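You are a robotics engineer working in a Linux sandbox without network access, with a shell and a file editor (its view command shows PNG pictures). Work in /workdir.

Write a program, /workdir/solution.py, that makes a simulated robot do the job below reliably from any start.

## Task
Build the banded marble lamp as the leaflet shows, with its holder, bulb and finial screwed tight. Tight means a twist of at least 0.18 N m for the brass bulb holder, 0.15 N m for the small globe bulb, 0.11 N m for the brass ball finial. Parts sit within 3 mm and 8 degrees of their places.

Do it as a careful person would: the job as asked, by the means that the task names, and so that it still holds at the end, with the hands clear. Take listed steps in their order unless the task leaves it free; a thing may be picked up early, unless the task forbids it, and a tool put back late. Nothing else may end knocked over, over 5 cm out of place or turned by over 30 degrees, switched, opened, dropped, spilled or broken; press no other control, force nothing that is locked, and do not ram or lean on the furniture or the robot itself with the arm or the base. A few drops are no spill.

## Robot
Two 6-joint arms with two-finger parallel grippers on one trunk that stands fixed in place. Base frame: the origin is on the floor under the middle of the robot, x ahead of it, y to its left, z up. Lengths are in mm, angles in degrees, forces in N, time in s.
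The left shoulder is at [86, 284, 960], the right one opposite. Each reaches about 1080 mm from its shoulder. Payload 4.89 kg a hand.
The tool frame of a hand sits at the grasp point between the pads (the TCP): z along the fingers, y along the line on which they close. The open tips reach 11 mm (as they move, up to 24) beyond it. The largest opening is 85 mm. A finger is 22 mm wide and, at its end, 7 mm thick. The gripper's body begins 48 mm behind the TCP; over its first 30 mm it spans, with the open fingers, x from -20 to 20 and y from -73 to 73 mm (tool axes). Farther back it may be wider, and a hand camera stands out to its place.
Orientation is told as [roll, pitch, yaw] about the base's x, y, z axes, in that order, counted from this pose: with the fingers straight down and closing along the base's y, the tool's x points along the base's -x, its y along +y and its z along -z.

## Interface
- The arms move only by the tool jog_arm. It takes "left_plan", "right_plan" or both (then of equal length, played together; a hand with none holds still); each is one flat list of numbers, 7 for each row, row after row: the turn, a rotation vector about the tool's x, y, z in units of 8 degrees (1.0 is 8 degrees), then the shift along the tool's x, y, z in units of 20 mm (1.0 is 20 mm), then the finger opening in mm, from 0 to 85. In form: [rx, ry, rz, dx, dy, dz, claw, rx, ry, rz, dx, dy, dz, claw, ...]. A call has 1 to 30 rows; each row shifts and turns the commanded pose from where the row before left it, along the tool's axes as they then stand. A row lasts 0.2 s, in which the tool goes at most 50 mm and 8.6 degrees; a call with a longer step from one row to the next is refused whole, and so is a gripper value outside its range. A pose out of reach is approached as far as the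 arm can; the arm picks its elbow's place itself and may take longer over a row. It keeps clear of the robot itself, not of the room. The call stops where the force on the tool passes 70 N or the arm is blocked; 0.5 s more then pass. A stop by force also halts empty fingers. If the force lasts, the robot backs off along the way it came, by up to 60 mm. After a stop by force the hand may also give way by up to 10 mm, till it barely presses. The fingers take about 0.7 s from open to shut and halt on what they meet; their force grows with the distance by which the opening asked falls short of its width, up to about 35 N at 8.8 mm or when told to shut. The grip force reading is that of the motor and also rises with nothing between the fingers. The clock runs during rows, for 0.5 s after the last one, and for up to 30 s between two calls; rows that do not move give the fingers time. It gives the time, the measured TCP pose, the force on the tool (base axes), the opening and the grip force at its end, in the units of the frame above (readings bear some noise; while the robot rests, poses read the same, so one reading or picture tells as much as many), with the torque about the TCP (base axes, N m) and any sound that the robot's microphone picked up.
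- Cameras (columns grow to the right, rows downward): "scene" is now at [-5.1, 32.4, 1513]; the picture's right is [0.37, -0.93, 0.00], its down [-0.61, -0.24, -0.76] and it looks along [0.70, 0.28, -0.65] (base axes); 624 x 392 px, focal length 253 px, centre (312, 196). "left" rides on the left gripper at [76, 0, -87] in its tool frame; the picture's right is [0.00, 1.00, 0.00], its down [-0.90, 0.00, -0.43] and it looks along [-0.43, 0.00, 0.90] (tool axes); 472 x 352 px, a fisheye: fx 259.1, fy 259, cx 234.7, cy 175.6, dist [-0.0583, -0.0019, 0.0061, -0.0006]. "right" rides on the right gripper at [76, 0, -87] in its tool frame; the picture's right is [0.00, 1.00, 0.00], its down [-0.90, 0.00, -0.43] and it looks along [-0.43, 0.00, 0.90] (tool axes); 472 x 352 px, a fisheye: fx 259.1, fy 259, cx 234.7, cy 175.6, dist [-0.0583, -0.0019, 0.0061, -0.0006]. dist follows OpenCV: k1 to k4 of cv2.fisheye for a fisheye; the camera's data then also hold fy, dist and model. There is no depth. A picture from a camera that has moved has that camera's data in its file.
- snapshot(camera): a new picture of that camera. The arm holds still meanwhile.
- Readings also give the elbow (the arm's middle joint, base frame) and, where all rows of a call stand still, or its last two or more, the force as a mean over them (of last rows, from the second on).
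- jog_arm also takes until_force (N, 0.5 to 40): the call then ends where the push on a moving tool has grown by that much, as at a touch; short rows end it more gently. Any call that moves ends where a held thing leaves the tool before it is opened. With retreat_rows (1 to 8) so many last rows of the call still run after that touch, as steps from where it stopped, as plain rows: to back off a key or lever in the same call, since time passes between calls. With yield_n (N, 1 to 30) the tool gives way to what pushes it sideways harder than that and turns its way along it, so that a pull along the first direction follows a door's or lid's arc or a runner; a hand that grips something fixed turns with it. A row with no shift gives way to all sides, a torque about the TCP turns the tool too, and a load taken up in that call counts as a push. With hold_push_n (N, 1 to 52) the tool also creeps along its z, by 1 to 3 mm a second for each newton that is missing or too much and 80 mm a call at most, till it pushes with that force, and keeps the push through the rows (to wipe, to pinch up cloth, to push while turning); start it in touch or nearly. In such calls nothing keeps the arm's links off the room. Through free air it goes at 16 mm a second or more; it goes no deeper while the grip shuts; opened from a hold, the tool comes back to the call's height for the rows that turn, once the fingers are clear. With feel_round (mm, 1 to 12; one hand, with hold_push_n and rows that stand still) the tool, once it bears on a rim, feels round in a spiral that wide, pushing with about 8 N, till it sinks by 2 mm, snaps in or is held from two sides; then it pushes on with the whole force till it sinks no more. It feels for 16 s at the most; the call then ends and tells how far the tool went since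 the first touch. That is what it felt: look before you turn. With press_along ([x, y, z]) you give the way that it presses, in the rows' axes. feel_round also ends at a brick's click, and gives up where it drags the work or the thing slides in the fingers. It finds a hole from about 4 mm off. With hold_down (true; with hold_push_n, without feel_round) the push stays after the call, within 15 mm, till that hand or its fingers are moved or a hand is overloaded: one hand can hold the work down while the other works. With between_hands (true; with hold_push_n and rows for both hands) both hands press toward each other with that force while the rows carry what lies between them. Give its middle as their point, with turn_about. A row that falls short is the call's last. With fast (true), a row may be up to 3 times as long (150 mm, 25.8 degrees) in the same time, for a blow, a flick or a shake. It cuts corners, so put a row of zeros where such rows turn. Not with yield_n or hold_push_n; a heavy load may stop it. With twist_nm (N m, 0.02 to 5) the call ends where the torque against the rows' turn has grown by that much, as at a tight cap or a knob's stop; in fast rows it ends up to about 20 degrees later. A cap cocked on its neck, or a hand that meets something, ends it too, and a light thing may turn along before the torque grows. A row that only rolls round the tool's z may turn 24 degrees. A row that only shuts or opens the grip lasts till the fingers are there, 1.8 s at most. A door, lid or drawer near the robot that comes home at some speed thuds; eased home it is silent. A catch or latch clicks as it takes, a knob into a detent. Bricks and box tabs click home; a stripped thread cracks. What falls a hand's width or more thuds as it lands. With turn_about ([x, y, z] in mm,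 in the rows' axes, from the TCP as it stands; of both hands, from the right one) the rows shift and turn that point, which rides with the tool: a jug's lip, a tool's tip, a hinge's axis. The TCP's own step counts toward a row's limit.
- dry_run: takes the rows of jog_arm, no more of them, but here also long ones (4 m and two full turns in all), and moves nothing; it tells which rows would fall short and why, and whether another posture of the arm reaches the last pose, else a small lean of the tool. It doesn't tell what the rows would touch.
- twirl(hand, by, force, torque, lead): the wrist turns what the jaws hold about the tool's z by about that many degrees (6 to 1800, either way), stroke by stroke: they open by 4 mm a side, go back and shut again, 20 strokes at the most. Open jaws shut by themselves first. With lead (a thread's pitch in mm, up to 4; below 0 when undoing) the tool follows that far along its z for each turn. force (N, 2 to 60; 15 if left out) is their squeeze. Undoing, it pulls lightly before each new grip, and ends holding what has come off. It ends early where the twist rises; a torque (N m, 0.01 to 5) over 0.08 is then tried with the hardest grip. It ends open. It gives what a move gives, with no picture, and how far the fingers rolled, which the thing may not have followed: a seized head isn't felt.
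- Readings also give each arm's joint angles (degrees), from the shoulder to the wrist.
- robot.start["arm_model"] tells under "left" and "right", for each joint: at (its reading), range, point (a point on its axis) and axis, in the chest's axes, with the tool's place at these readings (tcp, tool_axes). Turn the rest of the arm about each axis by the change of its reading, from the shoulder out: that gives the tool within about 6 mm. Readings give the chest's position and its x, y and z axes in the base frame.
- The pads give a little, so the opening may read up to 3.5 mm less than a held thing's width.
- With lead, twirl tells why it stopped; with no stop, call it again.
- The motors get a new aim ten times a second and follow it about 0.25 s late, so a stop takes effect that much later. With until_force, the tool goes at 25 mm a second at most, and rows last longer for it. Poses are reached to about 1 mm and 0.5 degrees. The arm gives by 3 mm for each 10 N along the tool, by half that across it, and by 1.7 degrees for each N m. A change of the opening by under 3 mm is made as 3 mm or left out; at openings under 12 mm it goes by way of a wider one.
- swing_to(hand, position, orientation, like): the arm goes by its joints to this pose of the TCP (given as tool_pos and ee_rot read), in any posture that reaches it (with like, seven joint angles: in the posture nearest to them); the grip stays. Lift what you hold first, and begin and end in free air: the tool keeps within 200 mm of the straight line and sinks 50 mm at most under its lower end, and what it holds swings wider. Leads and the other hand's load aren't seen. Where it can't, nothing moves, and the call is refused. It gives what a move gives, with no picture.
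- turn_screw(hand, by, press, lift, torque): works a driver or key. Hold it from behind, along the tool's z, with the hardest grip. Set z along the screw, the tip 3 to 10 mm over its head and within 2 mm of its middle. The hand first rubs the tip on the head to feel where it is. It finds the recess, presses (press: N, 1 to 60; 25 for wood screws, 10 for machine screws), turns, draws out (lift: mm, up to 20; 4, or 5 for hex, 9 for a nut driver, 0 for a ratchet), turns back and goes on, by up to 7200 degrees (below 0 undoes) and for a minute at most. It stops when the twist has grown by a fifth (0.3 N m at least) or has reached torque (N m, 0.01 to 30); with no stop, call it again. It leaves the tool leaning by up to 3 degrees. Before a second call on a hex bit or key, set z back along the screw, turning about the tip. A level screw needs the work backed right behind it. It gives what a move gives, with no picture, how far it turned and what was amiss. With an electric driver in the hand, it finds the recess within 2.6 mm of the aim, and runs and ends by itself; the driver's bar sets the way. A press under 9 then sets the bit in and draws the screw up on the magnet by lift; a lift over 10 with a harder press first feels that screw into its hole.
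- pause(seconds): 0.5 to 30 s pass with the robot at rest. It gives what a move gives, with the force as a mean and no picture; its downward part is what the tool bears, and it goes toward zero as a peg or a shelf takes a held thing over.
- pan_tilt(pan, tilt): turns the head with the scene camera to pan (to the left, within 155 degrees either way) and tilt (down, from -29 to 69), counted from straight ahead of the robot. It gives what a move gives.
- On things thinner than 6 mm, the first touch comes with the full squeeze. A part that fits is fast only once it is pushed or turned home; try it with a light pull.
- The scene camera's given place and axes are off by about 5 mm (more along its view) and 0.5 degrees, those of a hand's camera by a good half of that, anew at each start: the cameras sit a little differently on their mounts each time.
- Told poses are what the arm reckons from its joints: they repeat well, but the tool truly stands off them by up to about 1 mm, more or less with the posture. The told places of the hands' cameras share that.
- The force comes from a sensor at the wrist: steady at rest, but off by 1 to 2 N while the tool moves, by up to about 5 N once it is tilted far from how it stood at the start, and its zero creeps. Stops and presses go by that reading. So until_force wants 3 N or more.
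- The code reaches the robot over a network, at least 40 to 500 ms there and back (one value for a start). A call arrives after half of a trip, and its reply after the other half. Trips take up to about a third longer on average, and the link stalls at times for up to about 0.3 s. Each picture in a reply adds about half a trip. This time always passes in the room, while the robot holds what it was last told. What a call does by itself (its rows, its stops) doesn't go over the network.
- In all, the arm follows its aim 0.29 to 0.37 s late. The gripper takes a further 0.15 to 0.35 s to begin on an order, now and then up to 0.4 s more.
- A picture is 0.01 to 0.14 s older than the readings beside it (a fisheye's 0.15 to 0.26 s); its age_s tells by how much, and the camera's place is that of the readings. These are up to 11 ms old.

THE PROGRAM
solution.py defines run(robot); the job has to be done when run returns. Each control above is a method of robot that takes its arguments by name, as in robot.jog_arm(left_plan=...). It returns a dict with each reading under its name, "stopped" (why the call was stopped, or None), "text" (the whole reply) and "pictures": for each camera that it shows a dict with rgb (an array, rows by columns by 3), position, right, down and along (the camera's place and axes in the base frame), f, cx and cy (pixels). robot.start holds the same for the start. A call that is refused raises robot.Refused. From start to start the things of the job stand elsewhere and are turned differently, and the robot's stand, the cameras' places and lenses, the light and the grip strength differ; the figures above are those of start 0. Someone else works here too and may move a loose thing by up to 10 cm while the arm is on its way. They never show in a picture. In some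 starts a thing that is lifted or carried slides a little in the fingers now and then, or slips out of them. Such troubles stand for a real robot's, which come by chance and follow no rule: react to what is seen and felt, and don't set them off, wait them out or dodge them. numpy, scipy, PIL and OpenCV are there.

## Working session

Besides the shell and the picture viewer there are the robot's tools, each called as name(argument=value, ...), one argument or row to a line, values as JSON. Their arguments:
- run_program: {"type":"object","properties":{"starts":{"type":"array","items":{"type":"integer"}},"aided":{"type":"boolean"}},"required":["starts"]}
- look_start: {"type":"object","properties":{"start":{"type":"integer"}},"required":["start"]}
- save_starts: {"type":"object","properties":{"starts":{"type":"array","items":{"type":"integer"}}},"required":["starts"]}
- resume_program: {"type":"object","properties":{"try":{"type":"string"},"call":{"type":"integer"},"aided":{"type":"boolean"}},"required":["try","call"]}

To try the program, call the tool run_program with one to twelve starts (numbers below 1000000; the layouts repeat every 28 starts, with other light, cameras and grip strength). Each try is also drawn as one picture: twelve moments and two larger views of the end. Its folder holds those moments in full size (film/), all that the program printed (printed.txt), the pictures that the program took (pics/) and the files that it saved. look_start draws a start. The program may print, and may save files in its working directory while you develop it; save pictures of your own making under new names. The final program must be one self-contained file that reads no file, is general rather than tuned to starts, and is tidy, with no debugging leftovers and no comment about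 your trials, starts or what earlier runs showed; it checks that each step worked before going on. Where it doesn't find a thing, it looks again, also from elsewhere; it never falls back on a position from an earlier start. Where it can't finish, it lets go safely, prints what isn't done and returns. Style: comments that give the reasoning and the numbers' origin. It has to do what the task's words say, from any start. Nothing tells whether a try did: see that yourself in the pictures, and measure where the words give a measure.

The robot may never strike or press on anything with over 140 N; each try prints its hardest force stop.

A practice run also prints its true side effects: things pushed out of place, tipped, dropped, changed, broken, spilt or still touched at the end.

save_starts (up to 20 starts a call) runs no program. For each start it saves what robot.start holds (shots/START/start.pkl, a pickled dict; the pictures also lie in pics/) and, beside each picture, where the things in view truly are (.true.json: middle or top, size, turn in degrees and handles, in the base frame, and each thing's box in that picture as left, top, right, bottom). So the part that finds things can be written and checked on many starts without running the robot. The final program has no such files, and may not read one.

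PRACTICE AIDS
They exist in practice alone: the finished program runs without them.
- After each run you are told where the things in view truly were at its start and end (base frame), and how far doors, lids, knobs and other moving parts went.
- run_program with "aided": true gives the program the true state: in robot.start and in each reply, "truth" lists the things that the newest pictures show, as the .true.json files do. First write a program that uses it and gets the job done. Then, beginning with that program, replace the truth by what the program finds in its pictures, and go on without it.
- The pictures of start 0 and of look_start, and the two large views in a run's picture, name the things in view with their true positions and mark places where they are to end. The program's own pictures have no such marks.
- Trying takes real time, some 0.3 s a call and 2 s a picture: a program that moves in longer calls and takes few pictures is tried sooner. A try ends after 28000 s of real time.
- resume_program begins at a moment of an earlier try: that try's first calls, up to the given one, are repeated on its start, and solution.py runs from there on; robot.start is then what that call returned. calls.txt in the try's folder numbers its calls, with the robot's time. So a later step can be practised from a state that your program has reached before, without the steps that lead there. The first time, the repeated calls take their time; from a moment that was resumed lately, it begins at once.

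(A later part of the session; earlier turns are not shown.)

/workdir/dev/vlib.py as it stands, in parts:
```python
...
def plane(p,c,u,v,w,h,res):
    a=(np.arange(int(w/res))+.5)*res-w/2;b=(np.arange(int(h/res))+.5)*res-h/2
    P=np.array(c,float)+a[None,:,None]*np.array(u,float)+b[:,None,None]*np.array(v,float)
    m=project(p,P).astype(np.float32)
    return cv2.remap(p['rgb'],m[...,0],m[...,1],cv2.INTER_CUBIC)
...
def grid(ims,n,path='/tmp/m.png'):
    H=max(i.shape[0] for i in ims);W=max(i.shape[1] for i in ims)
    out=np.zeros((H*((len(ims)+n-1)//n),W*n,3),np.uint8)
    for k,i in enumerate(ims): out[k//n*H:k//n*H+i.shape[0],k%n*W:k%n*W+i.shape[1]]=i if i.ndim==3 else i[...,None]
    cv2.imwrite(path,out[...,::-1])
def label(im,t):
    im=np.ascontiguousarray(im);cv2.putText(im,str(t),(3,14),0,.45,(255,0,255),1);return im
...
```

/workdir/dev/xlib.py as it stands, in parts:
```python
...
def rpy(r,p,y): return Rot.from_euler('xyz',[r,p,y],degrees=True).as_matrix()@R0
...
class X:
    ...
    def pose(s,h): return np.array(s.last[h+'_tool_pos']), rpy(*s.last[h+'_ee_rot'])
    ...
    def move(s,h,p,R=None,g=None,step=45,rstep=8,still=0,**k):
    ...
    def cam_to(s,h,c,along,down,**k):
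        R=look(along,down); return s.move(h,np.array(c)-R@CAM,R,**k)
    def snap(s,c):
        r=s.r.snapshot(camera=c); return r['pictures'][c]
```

View /tmp/m.png

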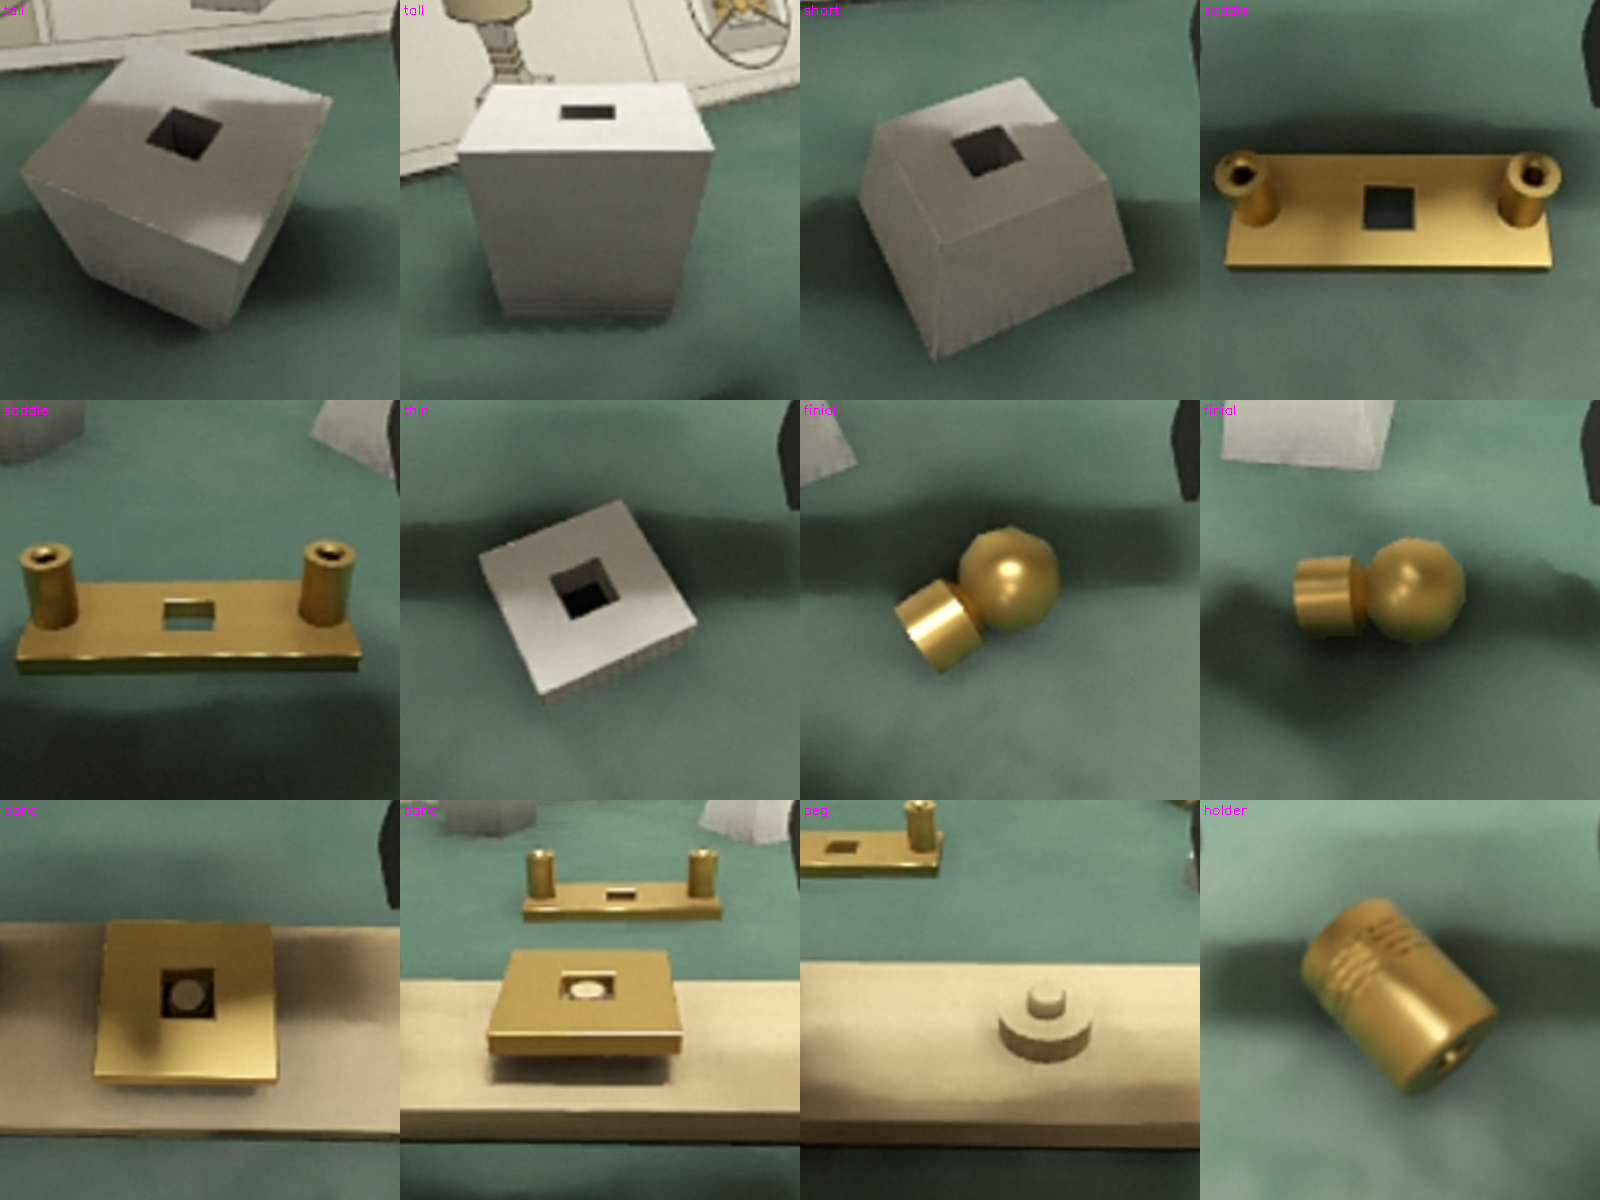

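View /tmp/m2.png

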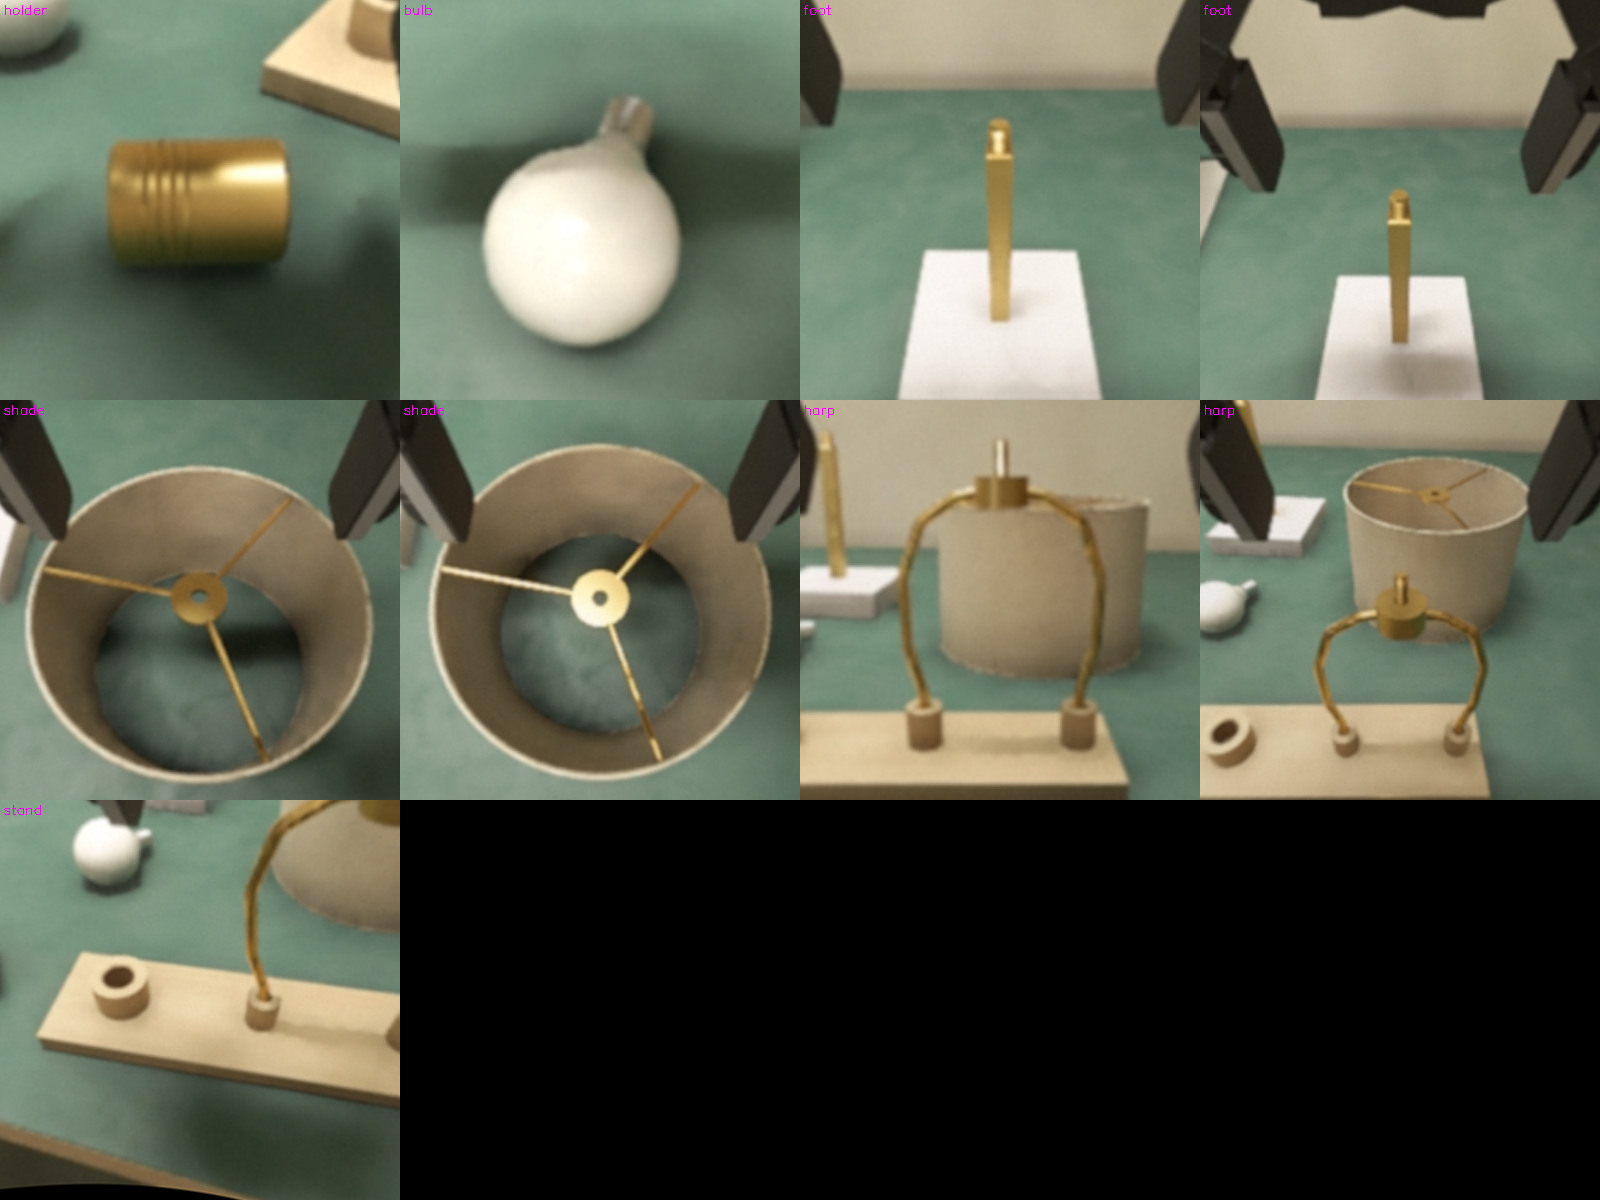

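```bash
cd /workdir/dev
python3 - <<'E'
import pickle,numpy as np
np.set_printoptions(precision=2,suppress=True)
for s in (0,1,5):
    d=pickle.load(open(f'/workdir/shots/{s}/start.pkl','rb'))
    print(d['chest position'],d['chest axes'], {c:(d['pictures'][c]['f'],d['pictures'][c]['cx'],d['pictures'][c]['cy'],d['pictures'][c].get('dist'),d['pictures'][c]['rgb'].shape) for c in d['pictures']})
    for h in('left','right'):
        m=d['arm_model'][h];P=np.array(m['point']);A=np.array(m['axis'])
        n=A[1]
        Q=P-P[0]; Q2=Q-np.outer(Q@n,n)
        t=np.array(m['tcp'])-P[0]
        print(h,m['at'],'off',Q@n,t@n,'L',np.linalg.norm(Q2[3]-Q2[1]),np.linalg.norm(Q2[4]-Q2[3]),'d5',(t-Q[4])@A[5],'d6',(t-Q[5])@A[6],Q2[1])
E
cat > map.py <<'E'
import json,numpy as np,cv2
from vlib import grid,label
def truth(s):
    T={}
    for c in ('scene','left','right'):
        for t in json.load(open(f'/workdir/shots/{s}/pics/000_{c}.true.json'))['things']: T[(t['name'],tuple(t['centre']))]=t
    return list(T.values())
if __name__=='__main__':
  ims=[];k=.33
  for s in range(28):
    im=np.zeros((int(650*k),int(1250*k),3),np.uint8)
    px=lambda x,y:(int((830-y)*k),int((1180-x)*k))
    for y0 in(420,-420):
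        for r in(815,860,925): cv2.circle(im,px(60,y0),int(r*k),(60,60,60),1)
    for t in truth(s):
        sx,sy,sz=t['size']
        if t['tilt']>60: sx=sz
        a=np.radians(t['yaw']);R=np.array([[np.cos(a),-np.sin(a)],[np.sin(a),np.cos(a)]])
        c=np.array(t['centre'][:2])
        col=(255,200,0) if 'brass' in t['name'] or 'saddle' in t['name'] else (150,100,50) if 'oak' in t['name'] else (255,255,255)
        if 'shade' in t['name']: cv2.circle(im,px(*c),int(75*k),(150,150,255));continue
        if t['tilt']>60:
            cv2.circle(im,px(*c),int(sz/2*k),col);continue
        cv2.polylines(im,[np.array([px(*(c+R@[i*sx/2,j*sy/2])) for i,j in((1,1),(1,-1),(-1,-1),(-1,1))])],True,col)
    ims.append(label(im,s))
  grid(ims,4)
E
python3 map.py
```

```text
[-0.1, 0.1, 959.8] [[1.0, -0.0004, 0.0], [0.0004, 1.0, 0.0], [0.0, 0.0, 1.0]] {'scene': (252.8, 312.0, 196.0, None, (392, 624, 3)), 'right': (259.1, 234.7, 175.6, array([-0.06, -0.  ,  0.01, -0.  ]), (352, 472, 3)), 'left': (259.1, 234.7, 175.6, array([-0.06, -0.  ,  0.01, -0.  ]), (352, 472, 3))}
left [-10.71, 16.57, 0.0, 80.76, 97.3, 90.02, -10.71] off [   0.   -138.   -138.     -7.04   -6.98 -133.99 -133.96] -133.93936000000002 L 425.0580820107816 391.9837823096806 d5 99.99572000000003 d6 -242.04485999999997 [-0.04 -0.    0.  ]
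right [19.09, 11.15, 0.0, 91.56, 102.76, 89.97, 19.12] off [  0.   137.98 137.98   7.     6.95 133.95 134.01] 134.07569999999996 L 425.02221380925596 392.02378398769605 d5 -99.96008999999997 d6 241.98313999999996 [0.02 0.01 0.  ]
[0.0, -0.2, 960.0] [[1.0, -0.0004, 0.0], [0.0004, 1.0, 0.0], [0.0, 0.0, 1.0]] {'scene': (285.3, 312.0, 196.0, None, (392, 624, 3)), 'right': (259.1, 234.7, 175.6, array([-0.06, -0.  ,  0.01, -0.  ]), (352, 472, 3)), 'left': (259.1, 234.7, 175.6, array([-0.06, -0.  ,  0.01, -0.  ]), (352, 472, 3))}
left [-10.57, 5.05, 0.0, 105.76, 110.77, 89.97, -10.6] off [   0.   -138.03 -138.03   -6.97   -6.97 -134.02 -134.06] -134.14148 L 425.04622452703734 392.0004719263905 d5 100.01098000000005 d6 -242.03816000000003 [-0.02 -0.01  0.  ]
right [9.86, 16.99, 0.0, 86.06, 103.03, 90.02, 9.87] off [  0.   138.03 138.03   7.03   7.06 134.02 134.01] 133.92571999999998 L 424.9565870526641 391.9640918378361 d5 -99.98920000000004 d6 242.05383999999998 [0.03 0.02 0.  ]
[0.1, -0.1, 959.9] [[1.0, -0.0004, 0.0], [0.0004, 1.0, 0.0], [0.0, 0.0, 1.0]] {'scene': (243.4, 312.0, 196.0, None, (392, 624, 3)), 'right': (259.1, 234.7, 175.6, array([-0.06, -0.  ,  0.01, -0.  ]), (352, 472, 3)), 'left': (259.1, 234.7, 175.6, array([-0.06, -0.  ,  0.01, -0.  ]), (352, 472, 3))}
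left [-10.93, -10.19, 0.0, 106.6, 96.41, 89.86, -10.95] off [   0.   -138.01 -138.01   -6.97   -7.03 -134.04 -134.2 ] -134.61288000000002 L 425.00941723879197 392.00909002435714 d5 100.05428999999997 d6 -242.09516 [0.03 0.02 0.  ]
right [18.33, 10.09, 0.0, 91.38, 101.45, 89.93, 18.42] off [  0.   138.01 138.01   7.03   7.01 133.98 134.13] 134.35176 L 424.9793071647901 392.0040044238037 d5 -100.01683000000001 d6 242.06861999999998 [ 0.   -0.01  0.  ]
```

View /tmp/m.png

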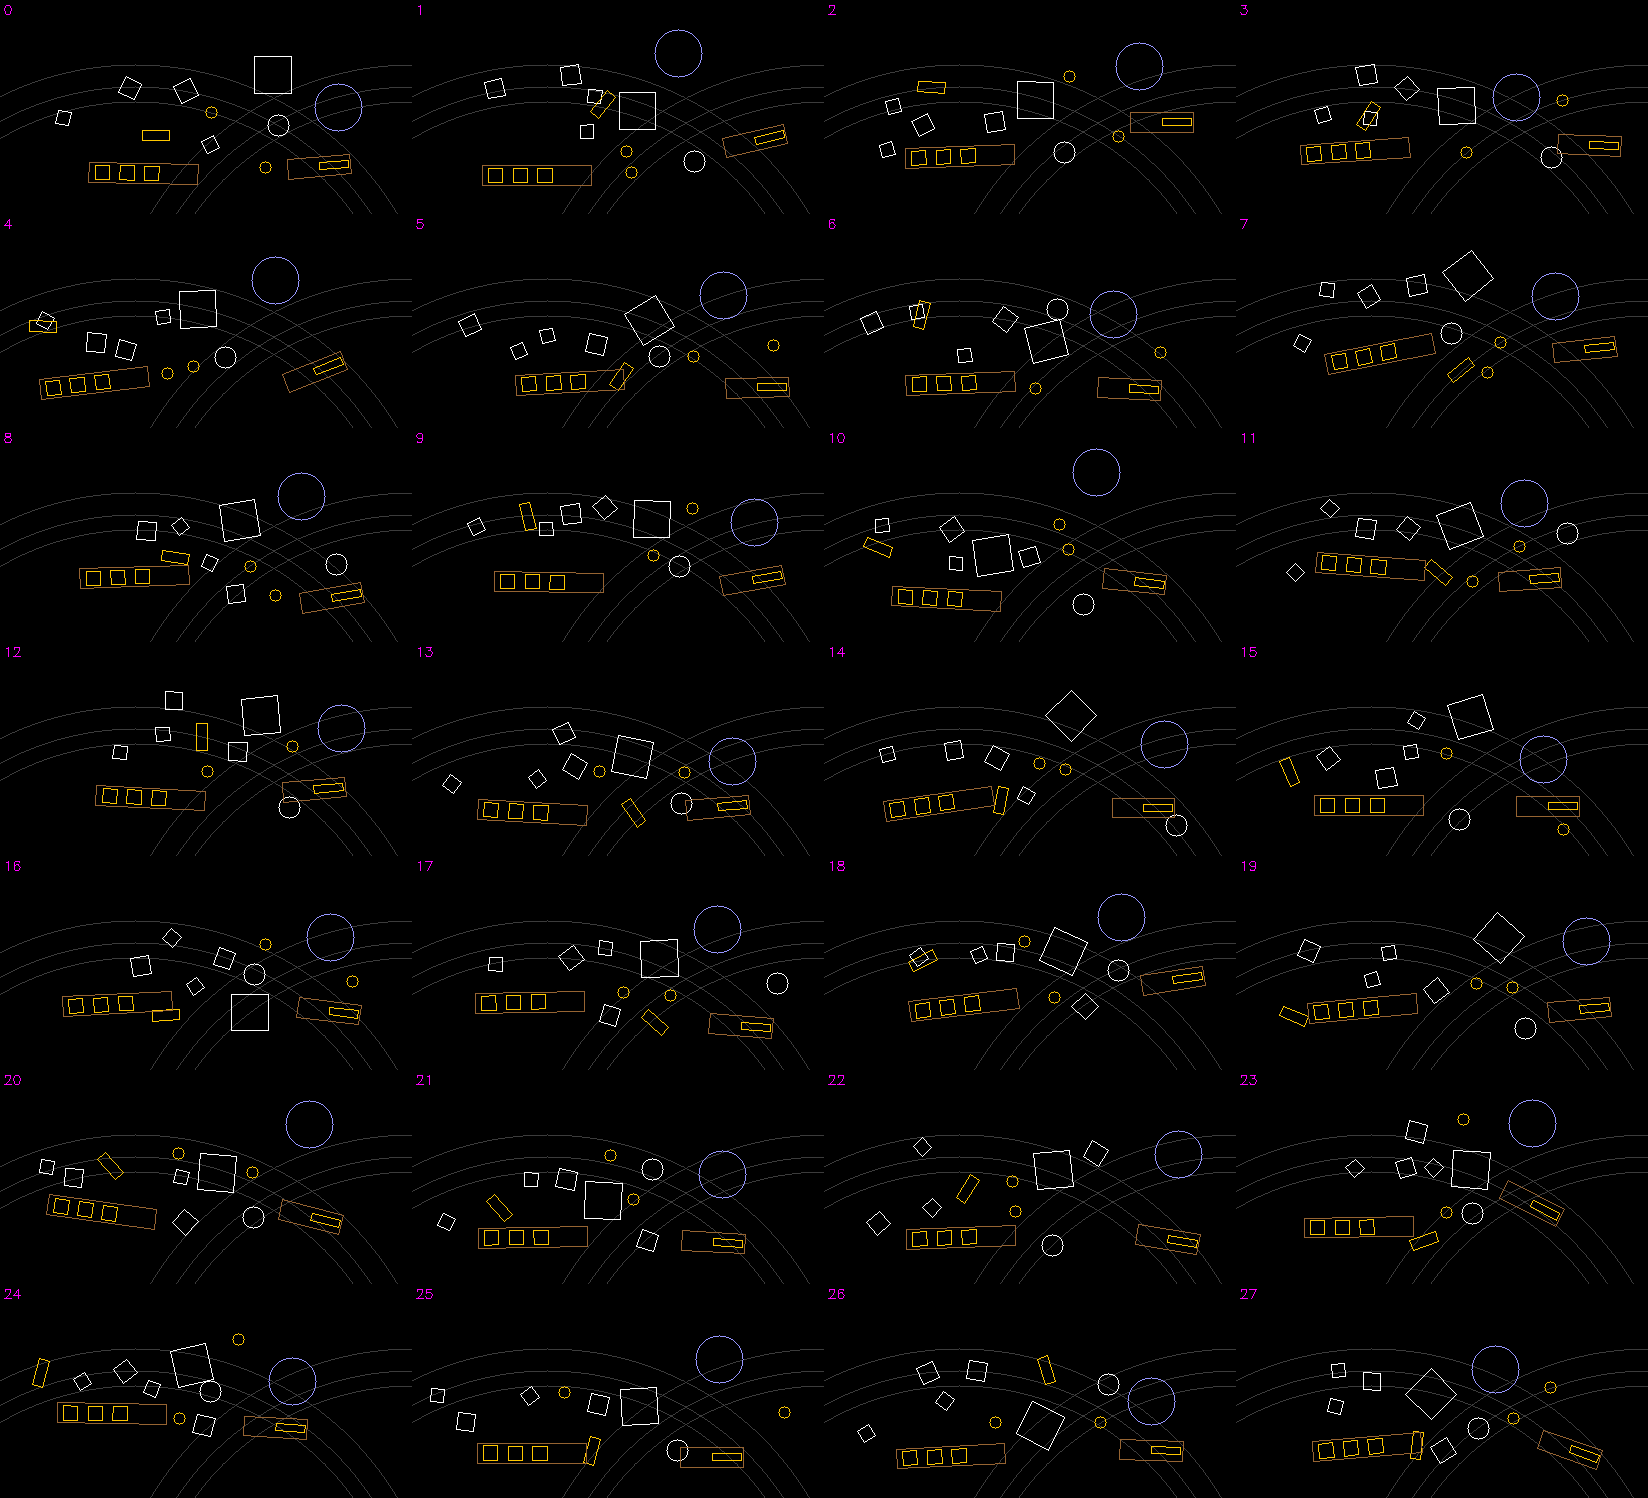

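```bash
cd /workdir/dev
cat > e3.py <<'E'
def run(robot):
    x=X(robot); t0=time.time()
    log=[]
    x.move('left',[620,60,1100],rpy(0,0,0))
    # right camera looks along +y at the left hand
    x.cam_to('right',[600,-260,1150],[0,1,0.0],[0,0,1],still=1)
    for g,yaw in((85,0),(85,90),(43,90),(0,90),(43,-90)):
        x.move('left',[620,60,1100],rpy(0,0,yaw),g=g,still=5)
        log.append(('g',g,x.snap('right'),x.pose('left'),x.snap('left')))
    x.move('right',[550,-350,1100],rpy(0,0,0))
    x.move('left',[720,120,900],rpy(0,0,0),g=85)
    x.move('left',[690,130,800],rpy(0,0,0),g=85)
    for g in (85,70,56,43,30,12,0):
        x.move('left',[690,130,772],rpy(0,0,0),g=g,still=5)
        r=robot.pause(seconds=1); print('rest',r['left_tool_pos'],r['left_contact_force'],r['left_torque'],r['left_grip_width'])
        x.move('left',[690,130,745],rpy(0,0,0),step=1,until_force=4)
        r=robot.pause(seconds=1); x.last=r; print('touch',g,r['left_tool_pos'],r['left_contact_force'],r['left_torque'],r['left_grip_width'])
        x.move('left',[690,130,772],rpy(0,0,0))
    print(robot.dry_run(left_plan=[0,0,0,-30,0,0,85]))
    x.move('left',[690,130,1000],rpy(0,0,0),g=40)
    x.move('left',[953,3,960],rpy(0,-35,0),g=40)
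    x.move('left',[948,3,880],rpy(0,-35,0),g=40)
    x.move('left',[948,3,880],g=0,still=6)
    r=robot.pause(seconds=1); print('rest',r['left_tool_pos'],r['left_contact_force'],r['left_torque'],r['left_grip_width'])
    x.move('left',[948,3,940],step=10)
    r=robot.pause(seconds=1); print('rest',r['left_tool_pos'],r['left_contact_force'],r['left_torque'],r['left_grip_width'])
    x.snap('left')
    x.move('left',[760,90,940],rpy(0,-35,40),step=20)
    x.snap('left')
    x.move('left',[760,90,870],step=3,until_force=4)
    r=robot.pause(seconds=1); x.last=r;print('rest',r['left_tool_pos'],r['left_contact_force'],r['left_torque'],r['left_grip_width'])
    x.move('left',x.pose('left')[0],g=40,still=4)
    x.move('left',[740,90,1000])
    x.snap('left')
    pickle.dump(log,open('log.pkl','wb'))
    print('real',time.time()-t0)
E
cat xlib.py e3.py > ../solution.py
```

```text
(no output)
```

run_program(
  starts=[0],
  aided=true,
)

```text
start 0: the program ran to its end; ended at 143 s after 71 calls; force stops 0; side effects: none; picture: runs/006_start0/film.png
truly, at the start (base frame, mm): marble lamp foot middle [953.0, 3.0, 821.0], turned -90.0 degrees; short marble block middle [904.0, 267.0, 756.0], turned -154.0 degrees; brass band middle [657.0, 520.0, 761.0], turned -91.0 degrees; thin marble block middle [823.0, 638.0, 746.0], turned -10.0 degrees; brass band middle [656.0, 445.0, 761.0], turned -91.0 degrees; thin marble block middle [742.0, 193.0, 746.0], turned 26.0 degrees; brass band middle [655.0, 370.0, 761.0], turned -91.0 degrees; tall marble block middle [912.0, 435.0, 762.0], turned 153.0 degrees; harp saddle middle [770.0, 358.0, 752.0], turned 90.0 degrees; brass lamp harp middle [680.0, -182.0, 817.0], turned -85.0 degrees; small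 lampshade middle [853.0, -196.0, 794.0], turned 110.0 degrees; brass bulb holder middle [671.0, 26.0, 755.0], turned 39.0 degrees; small globe bulb middle [799.0, -14.0, 759.0], turned -83.0 degrees; brass ball finial middle [839.0, 190.0, 752.0], turned 123.0 degrees; oak parts stand middle [675.0, -137.0, 755.0], turned -85.0 degrees; oak peg board middle [655.0, 395.0, 751.0], turned -91.0 degrees
truly, at the end (base frame, mm): marble lamp foot middle [763.0, 93.0, 821.0], turned -50.0 degrees; short marble block middle [904.0, 267.0, 756.0], turned -154.0 degrees; brass band middle [657.0, 520.0, 761.0], turned -91.0 degrees; thin marble block middle [823.0, 638.0, 746.0], turned -10.0 degrees; brass band middle [656.0, 445.0, 761.0], turned -91.0 degrees; thin marble block middle [742.0, 193.0, 746.0], turned 26.0 degrees; brass band middle [655.0, 370.0, 761.0], turned -91.0 degrees; tall marble block middle [912.0, 435.0, 762.0], turned 153.0 degrees; harp saddle middle [770.0, 358.0, 752.0], turned 90.0 degrees; brass lamp harp middle [680.0, -182.0, 817.0], turned -85.0 degrees; small lampshade middle [853.0, -196.0, 794.0], turned 110.0 degrees; brass bulb holder middle [671.0, 26.0, 755.0], turned 39.0 degrees; small globe bulb middle [799.0, -14.0, 759.0], turned -83.0 degrees; brass ball finial middle [839.0, 190.0, 752.0], turned 123.0 degrees; oak parts stand middle [675.0, -137.0, 755.0], turned -85.0 degrees; oak peg board middle [655.0, 395.0, 751.0], turned -91.0 degrees
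name': 'small lampshade', 'centre': [853.0, -196.0, 794.0], 'size': [150.0, 150.0, 108.0], 'yaw': 110.0, 'tilt': 0, 'foot_top_z': [740.0, 848.0]}, {'name': 'brass bulb holder', 'centre': [671.0, 26.0, 755.0], 'size': [30.0, 30.0, 40.0], 'yaw': 39.0, 'tilt': 90, 'foot_top_z': [740.0, 770.0]}, {'name': 'small globe bulb', 'centre': [799.0, -14.0, 759.0], 'size': [45.0, 45.0, 72.0], 'yaw': -83.0, 'tilt': 78, 'foot_top_z': [722.0, 795.0]}, {'name': 'brass ball finial', 'centre': [839.0, 190.0, 752.0], 'size': [27.0, 27.0, 40.0], 'yaw': 123.0, 'tilt': 83, 'foot_top_z': [737.0, 768.0]}, {'name': 'oak parts stand', 'centre': [675.0, -137.0, 755.0], 'size': [190.0, 60.0, 30.0], 'yaw': -85.0, 'tilt': 0, 'foot_top_z': [740.0, 770.0]}, {'name': 'oak peg board', 'centre': [655.0, 395.0, 751.0], 'size': [330.0, 60.0, 23.0], 'yaw': -91.0, 'tilt': 0, 'foot_top_z': [740.0, 763.0]}], 'pictures': {}}
t=114.0 left to [ 690  130 1000] err [ 0.8 -0.7 -0.2] rot [ 0.2  0.3 -0.4] F [-0.3, 0.5, -1.1] T [-0.05, -0.03, 0.02] w 40.0 0.0 pics []
t=116.4 left to [953   3 960] err [-0.4  0.   0.2] rot [0.1 0.4 0.2] F [-1.0, -0.5, -0.9] T [0.06, -0.17, 0.05] w 40.0 0.0 pics []
t=117.8 left to [948   3 880] err [ 1.9 -0.2  0. ] rot [ 0.  -0.1  0.1] F [-0.7, 0.7, -0.8] T [-0.08, -0.16, -0.03] w 40.0 0.1 pics []
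t=120.1 left to [948   3 880] err [-0.2  0.8  0. ] rot [0. 0. 0.] F [-0.4, 2.0, 0.2] T [-0.1, -0.05, -0.03] w 12.0 34.4 pics []
rest [947.8, 3.8, 880.0] [-0.1, 1.9, 0.4] [0.17, -0.17, 0.06] 12.0
t=124.5 left to [948   3 940] err [-0.1 -0.7 -0.4] rot [-0.2 -0.1 -0. ] F [-0.5, 0.1, -10.4] T [-0.01, -0.13, -0.01] w 12.0 35.7 pics []
rest [947.9, 2.4, 939.5] [-0.7, -0.2, -10.1] [0.01, -0.13, 0.01] 12.0
t=130.1 left to [760  90 940] err [-0.2  0.9 -0.6] rot [ 0.1 -0.3 -0.1] F [-0.3, -0.6, -10.2] T [0.12, -0.07, 0.09] w 12.0 35.0 pics []
STOPPED stopped in row 23 (left hand): the force on the tool changed by as much as was asked; the commanded pose now lies on the row's line, as far along as the tool got
t=136.2 left to [760  90 870] err [-1.   0.   9.8] rot [-0.   0.  -0.2] F [0.2, 0.1, -9.3] T [0.15, -0.26, -0.01] w 12.0 34.8 pics []
rest [759.0, 90.0, 879.8] [-0.6, -0.3, -10.0] [0.12, -0.2, 0.02] 12.0
t=140.7 left to [759.   90.  879.8] err [0.  0.1 0. ] rot [0. 0. 0.] F [-0.9, 0.6, -1.3] T [0.01, -0.21, -0.03] w 39.6 0.1 pics []
t=142.3 left to [ 740   90 1000] err [0.2 0.2 0.5] rot [ 0.1  0.1 -0. ] F [-0.9, -0.2, -1.8] T [0.14, -0.23, 0.02] w 39.6 0.1 pics []
real 134.65899395942688
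```

```bash
cd /workdir; cat $(ls -d runs/*|tail -1)/printed.txt | cut -c1-230
```

```text
t=2.4 left to [ 620   60 1100] err [ 0.4 -0.3 -0.1] rot [0.2 0.  0. ] F [0.0, 0.5, -0.3] T [-0.07, -0.01, 0.01] w 85.2 0.0 pics []
t=6.4 right to [ 600.  -148.8 1181.3] err [-0.1 -0.5 -0.1] rot [ 0.  -0.3 -0. ] F [0.2, -1.3, 0.1] T [0.06, 0.02, 0.07] w 85.2 0.1 pics []
t=8.6 left to [ 620   60 1100] err [ 0.2  0.2 -0.2] rot [0. 0. 0.] F [-0.6, 0.9, -0.4] T [-0.14, -0.08, 0.0] w 85.2 0.0 pics []
t=14.1 left to [ 620   60 1100] err [-0.6 -0.1  0.1] rot [ 0.   0.1 -0.1] F [0.1, 0.7, -0.4] T [-0.1, 0.03, 0.01] w 85.2 0.2 pics []
t=17.4 left to [ 620   60 1100] err [0.3 0.1 0.3] rot [ 0.   0.1 -0.2] F [-0.2, 0.8, -0.1] T [-0.11, -0.02, 0.03] w 43.2 0.1 pics []
t=20.6 left to [ 620   60 1100] err [0.3 0.2 0.1] rot [-0.   0.1  0.4] F [0.0, 0.2, 0.0] T [-0.02, 0.02, 0.01] w 0.0 28.4 pics []
t=24.5 left to [ 620   60 1100] err [ 0.8  1.1 -0.6] rot [   0.2   -0.3 -115.7] F [-0.1, 0.4, -0.4] T [-0.07, -0.02, 0.02] w 42.8 0.0 pics []
t=29.3 right to [ 550 -350 1100] err [-0.7 -0.5  0.3] rot [ 0.1  0.2 -0.1] F [-0.3, -0.1, -0.1] T [0.03, -0.06, 0.02] w 85.2 0.0 pics []
t=34.4 left to [720 120 900] err [-0.4 -0.6 -0.7] rot [0.1 0.  0.1] F [-0.2, 0.0, -0.4] T [-0.03, -0.05, 0.01] w 85.2 0.1 pics []
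t=35.9 left to [690 130 800] err [-0.3 -0.5  0.4] rot [-0.   0.1  0.1] F [-0.2, 0.6, 0.5] T [-0.09, -0.03, 0.01] w 85.2 0.2 pics []
t=38.1 left to [690 130 772] err [0.2 0.3 0.5] rot [-0.   0.1  0.1] F [0.0, 0.9, 0.2] T [-0.11, 0.0, 0.01] w 85.2 0.1 pics []
rest [690.2, 130.3, 772.4] [-0.2, 0.8, 0.1] [-0.12, -0.02, -0.01] 85.2
STOPPED stopped in row 23 (left hand): the force on the tool changed by as much as was asked; the commanded pose now lies on the row's line, as far along as the tool got
t=45.4 left to [690 130 745] err [ 0.1 -0.1  6.3] rot [-0.   0.1  0.1] F [-0.3, 0.5, 0.6] T [-0.06, 0.01, 0.03] w 85.2 0.1 pics []
touch 85 [690.2, 130.0, 751.3] [0.0, 0.3, 0.2] [-0.03, 0.01, 0.03] 85.2
t=48.4 left to [690 130 772] err [-0.3  0.  -0.2] rot [-0.   0.1  0.1] F [-0.6, 0.1, -0.2] T [-0.01, -0.08, 0.0] w 85.2 0.2 pics []
t=50.6 left to [690 130 772] err [-0.4 -0.1  0.1] rot [-0.4 -0.1 -0.4] F [-0.4, 0.1, -0.2] T [-0.01, -0.06, 0.02] w 70.4 0.0 pics []
rest [689.6, 129.9, 772.1] [-0.3, 0.1, -0.5] [-0.03, -0.04, 0.02] 70.4
STOPPED stopped in row 19 (left hand): the force on the tool changed by as much as was asked; the commanded pose now lies on the row's line, as far along as the tool got
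t=57.1 left to [690 130 745] err [-0.2  0.1 11.5] rot [-0.   0.1  0.1] F [-0.3, 0.5, 0.8] T [-0.06, -0.02, 0.01] w 70.4 0.1 pics []
touch 70 [689.8, 130.1, 756.5] [-0.1, 0.5, 0.5] [-0.06, -0.02, 0.02] 70.4
t=60.2 left to [690 130 772] err [0.1 0.2 0. ] rot [-0.  -0.1 -0.3] F [0.3, 0.5, -0.2] T [-0.08, 0.02, 0.01] w 70.4 0.0 pics []
t=62.4 left to [690 130 772] err [ 0.   0.  -0.2] rot [ 0.  -0.1  0.1] F [-0.1, 0.5, -0.1] T [-0.07, -0.03, 0.02] w 56.4 0.1 pics []
rest [690.0, 130.0, 771.8] [-0.4, 0.7, -0.2] [-0.09, -0.08, 0.01] 56.4
STOPPED stopped in row 14 (left hand): the force on the tool changed by as much as was asked; the commanded pose now lies on the row's line, as far along as the tool got
t=67.9 left to [690 130 745] err [ 0.2 -0.3 15.1] rot [ 0.  -0.1  0.1] F [0.0, 0.4, 0.9] T [-0.07, -0.01, 0.01] w 56.4 0.3 pics []
touch 56 [690.2, 129.7, 760.1] [0.0, 0.5, 0.4] [-0.08, 0.0, 0.01] 56.4
t=70.9 left to [690 130 772] err [ 0.2  0.3 -0.4] rot [ 0.  -0.1  0.1] F [-0.3, 0.5, -0.3] T [-0.08, -0.05, 0.02] w 56.4 0.1 pics []
t=73.2 left to [690 130 772] err [-0.6 -0.5  0.1] rot [ 0.  -0.1  0.1] F [-0.2, 0.5, -0.4] T [-0.07, -0.03, 0.01] w 43.2 0.0 pics []
rest [689.4, 129.5, 772.2] [-0.1, 0.5, -0.2] [-0.06, -0.03, 0.02] 43.2
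STOPPED stopped in row 12 (left hand): the force on the tool changed by as much as was asked; the commanded pose now lies on the row's line, as far along as the tool got
t=78.3 left to [690 130 745] err [-0.5 -0.5 17.6] rot [ 0.  -0.1  0.1] F [-0.7, 0.4, 1.3] T [-0.06, -0.07, 0.03] w 43.2 0.0 pics []
touch 43 [689.5, 129.5, 762.6] [-0.6, 0.4, 1.3] [-0.06, -0.07, 0.03] 43.2
t=81.5 left to [690 130 772] err [ 0.   0.7 -0.7] rot [ 0.  -0.1  0.1] F [0.1, 0.3, -0.8] T [-0.04, 0.01, 0.01] w 43.2 0.1 pics []
t=83.6 left to [690 130 772] err [ 0.5 -0.2  1. ] rot [-0.  -0.1 -0.4] F [0.1, 0.4, 0.0] T [-0.06, 0.05, 0.03] w 30.4 0.1 pics []
rest [690.5, 129.8, 773.0] [0.0, 0.7, -0.1] [-0.1, 0.04, 0.03] 30.4
STOPPED stopped in row 12 (left hand): the force on the tool changed by as much as was asked; the commanded pose now lies on the row's line, as far along as the tool got
t=88.7 left to [690 130 745] err [ 0.5 -0.4 18.8] rot [ 0.   0.  -0.4] F [-0.4, 0.2, 0.5] T [-0.02, -0.04, 0.02] w 30.4 0.1 pics []
touch 30 [690.5, 129.6, 763.8] [-0.5, 0.3, -0.1] [-0.03, -0.07, 0.02] 30.4
t=91.7 left to [690 130 772] err [-0.7  0.1 -0.2] rot [-0.2  0.4  0.1] F [-0.2, 0.5, -0.7] T [-0.05, -0.03, 0.01] w 30.4 0.0 pics []
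t=93.9 left to [690 130 772] err [-0.1  0.4  0. ] rot [ 0.  -0.1  0.1] F [-0.5, 0.3, -0.9] T [-0.02, -0.08, 0.03] w 12.4 0.1 pics []
rest [689.9, 130.4, 772.0] [-0.5, 0.2, -1.1] [-0.03, -0.08, 0.03] 12.4
STOPPED stopped in row 9 (left hand): the force on the tool changed by as much as was asked; the commanded pose now lies on the row's line, as far along as the tool got
t=98.5 left to [690 130 745] err [ 0.3  0.1 19.7] rot [ 0.  -0.1  0.1] F [-0.5, 0.6, 0.3] T [-0.08, -0.11, 0.02] w 12.4 0.1 pics []
touch 12 [690.3, 130.1, 764.7] [-0.6, 0.6, 0.4] [-0.07, -0.1, 0.03] 12.4
t=101.6 left to [690 130 772] err [0.3 0.3 0.3] rot [ 0.  -0.1  0.1] F [-0.3, 0.6, -1.4] T [-0.09, -0.06, 0.0] w 12.4 0.0 pics []
t=103.8 left to [690 130 772] err [-0.7 -0.3 -0.1] rot [ 0.  -0.1  0.1] F [-0.2, 0.9, -0.7] T [-0.13, -0.03, 0.0] w 0.0 26.1 pics []
rest [689.3, 129.7, 771.9] [-0.1, 0.9, -0.6] [-0.13, -0.01, 0.01] 0.0
STOPPED stopped in row 10 (left hand): the force on the tool changed by as much as was asked; the commanded pose now lies on the row's line, as far along as the tool got
t=108.4 left to [690 130 745] err [-0.4 -0.2 19.3] rot [0.  0.  0.1] F [-0.7, 0.7, 0.4] T [-0.11, -0.12, 0.02] w 0.0 25.0 pics []
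touch 0 [689.6, 129.8, 764.3] [-1.0, 0.9, -0.1] [-0.13, -0.13, 0.02] 0.0
t=111.5 left to [690 130 772] err [0.3 0.2 0.1] rot [ 0.  -0.1  0.1] F [-0.5, 1.1, -0.3] T [-0.17, -0.1, 0.0] w 0.0 25.5 pics []
{'stopped': None, 'text': 'left hand would fall short: row 1 (row 1: joint 3 at its end (1 is at the shoulder); short by 352.0 mm and 0.0 degrees; no clear posture reaches the last pose from here)', 'left hand would fall short': '
t=114.0 left to [ 690  130 1000] err [ 0.8 -0.7 -0.2] rot [ 0.2  0.3 -0.4] F [-0.3, 0.5, -1.1] T [-0.05, -0.03, 0.02] w 40.0 0.0 pics []
t=116.4 left to [953   3 960] err [-0.4  0.   0.2] rot [0.1 0.4 0.2] F [-1.0, -0.5, -0.9] T [0.06, -0.17, 0.05] w 40.0 0.0 pics []
t=117.8 left to [948   3 880] err [ 1.9 -0.2  0. ] rot [ 0.  -0.1  0.1] F [-0.7, 0.7, -0.8] T [-0.08, -0.16, -0.03] w 40.0 0.1 pics []
t=120.1 left to [948   3 880] err [-0.2  0.8  0. ] rot [0. 0. 0.] F [-0.4, 2.0, 0.2] T [-0.1, -0.05, -0.03] w 12.0 34.4 pics []
rest [947.8, 3.8, 880.0] [-0.1, 1.9, 0.4] [0.17, -0.17, 0.06] 12.0
t=124.5 left to [948   3 940] err [-0.1 -0.7 -0.4] rot [-0.2 -0.1 -0. ] F [-0.5, 0.1, -10.4] T [-0.01, -0.13, -0.01] w 12.0 35.7 pics []
rest [947.9, 2.4, 939.5] [-0.7, -0.2, -10.1] [0.01, -0.13, 0.01] 12.0
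t=130.1 left to [760  90 940] err [-0.2  0.9 -0.6] rot [ 0.1 -0.3 -0.1] F [-0.3, -0.6, -10.2] T [0.12, -0.07, 0.09] w 12.0 35.0 pics []
STOPPED stopped in row 23 (left hand): the force on the tool changed by as much as was asked; the commanded pose now lies on the row's line, as far along as the tool got
t=136.2 left to [760  90 870] err [-1.   0.   9.8] rot [-0.   0.  -0.2] F [0.2, 0.1, -9.3] T [0.15, -0.26, -0.01] w 12.0 34.8 pics []
rest [759.0, 90.0, 879.8] [-0.6, -0.3, -10.0] [0.12, -0.2, 0.02] 12.0
t=140.7 left to [759.   90.  879.8] err [0.  0.1 0. ] rot [0. 0. 0.] F [-0.9, 0.6, -1.3] T [0.01, -0.21, -0.03] w 39.6 0.1 pics []
t=142.3 left to [ 740   90 1000] err [0.2 0.2 0.5] rot [ 0.1  0.1 -0. ] F [-0.9, -0.2, -1.8] T [0.14, -0.23, 0.02] w 39.6 0.1 pics []
real 134.65899395942688
```

```bash
cd /workdir/dev
python3 - <<'E'
from vlib import *
from xlib import *
L=pickle.load(open('../runs/006_start0/log.pkl','rb'))
ims=[]
for n,g,p,(t,R),q in L[:3]:
    im=plane(p,t+[0,0,95],[1,0,0],[0,0,-1],280,260,0.5).copy()
    for k in range(-140,141,20): cv2.line(im,(280+k*2,0),(280+k*2,6),(255,0,0)); 
    for z in range(-20,221,20): cv2.line(im,(0,int((225-z)*2)),(8,int((225-z)*2)),(255,0,0));cv2.putText(im,str(z),(10,int((225-z)*2)+4),0,.4,(255,0,0))
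    ims.append(im); print(p['position'],t)
ims+=[L[i][4]['rgb'] for i in (1,2,3)]
grid(ims,3)
E
```

```text
[ 600.8 -260.4 1149.1] [ 620.2   60.2 1099.8]
[ 600.8 -260.4 1149.1] [ 619.4   59.9 1100.1]
[ 600.8 -260.4 1149.1] [ 620.3   60.1 1100.3]
```

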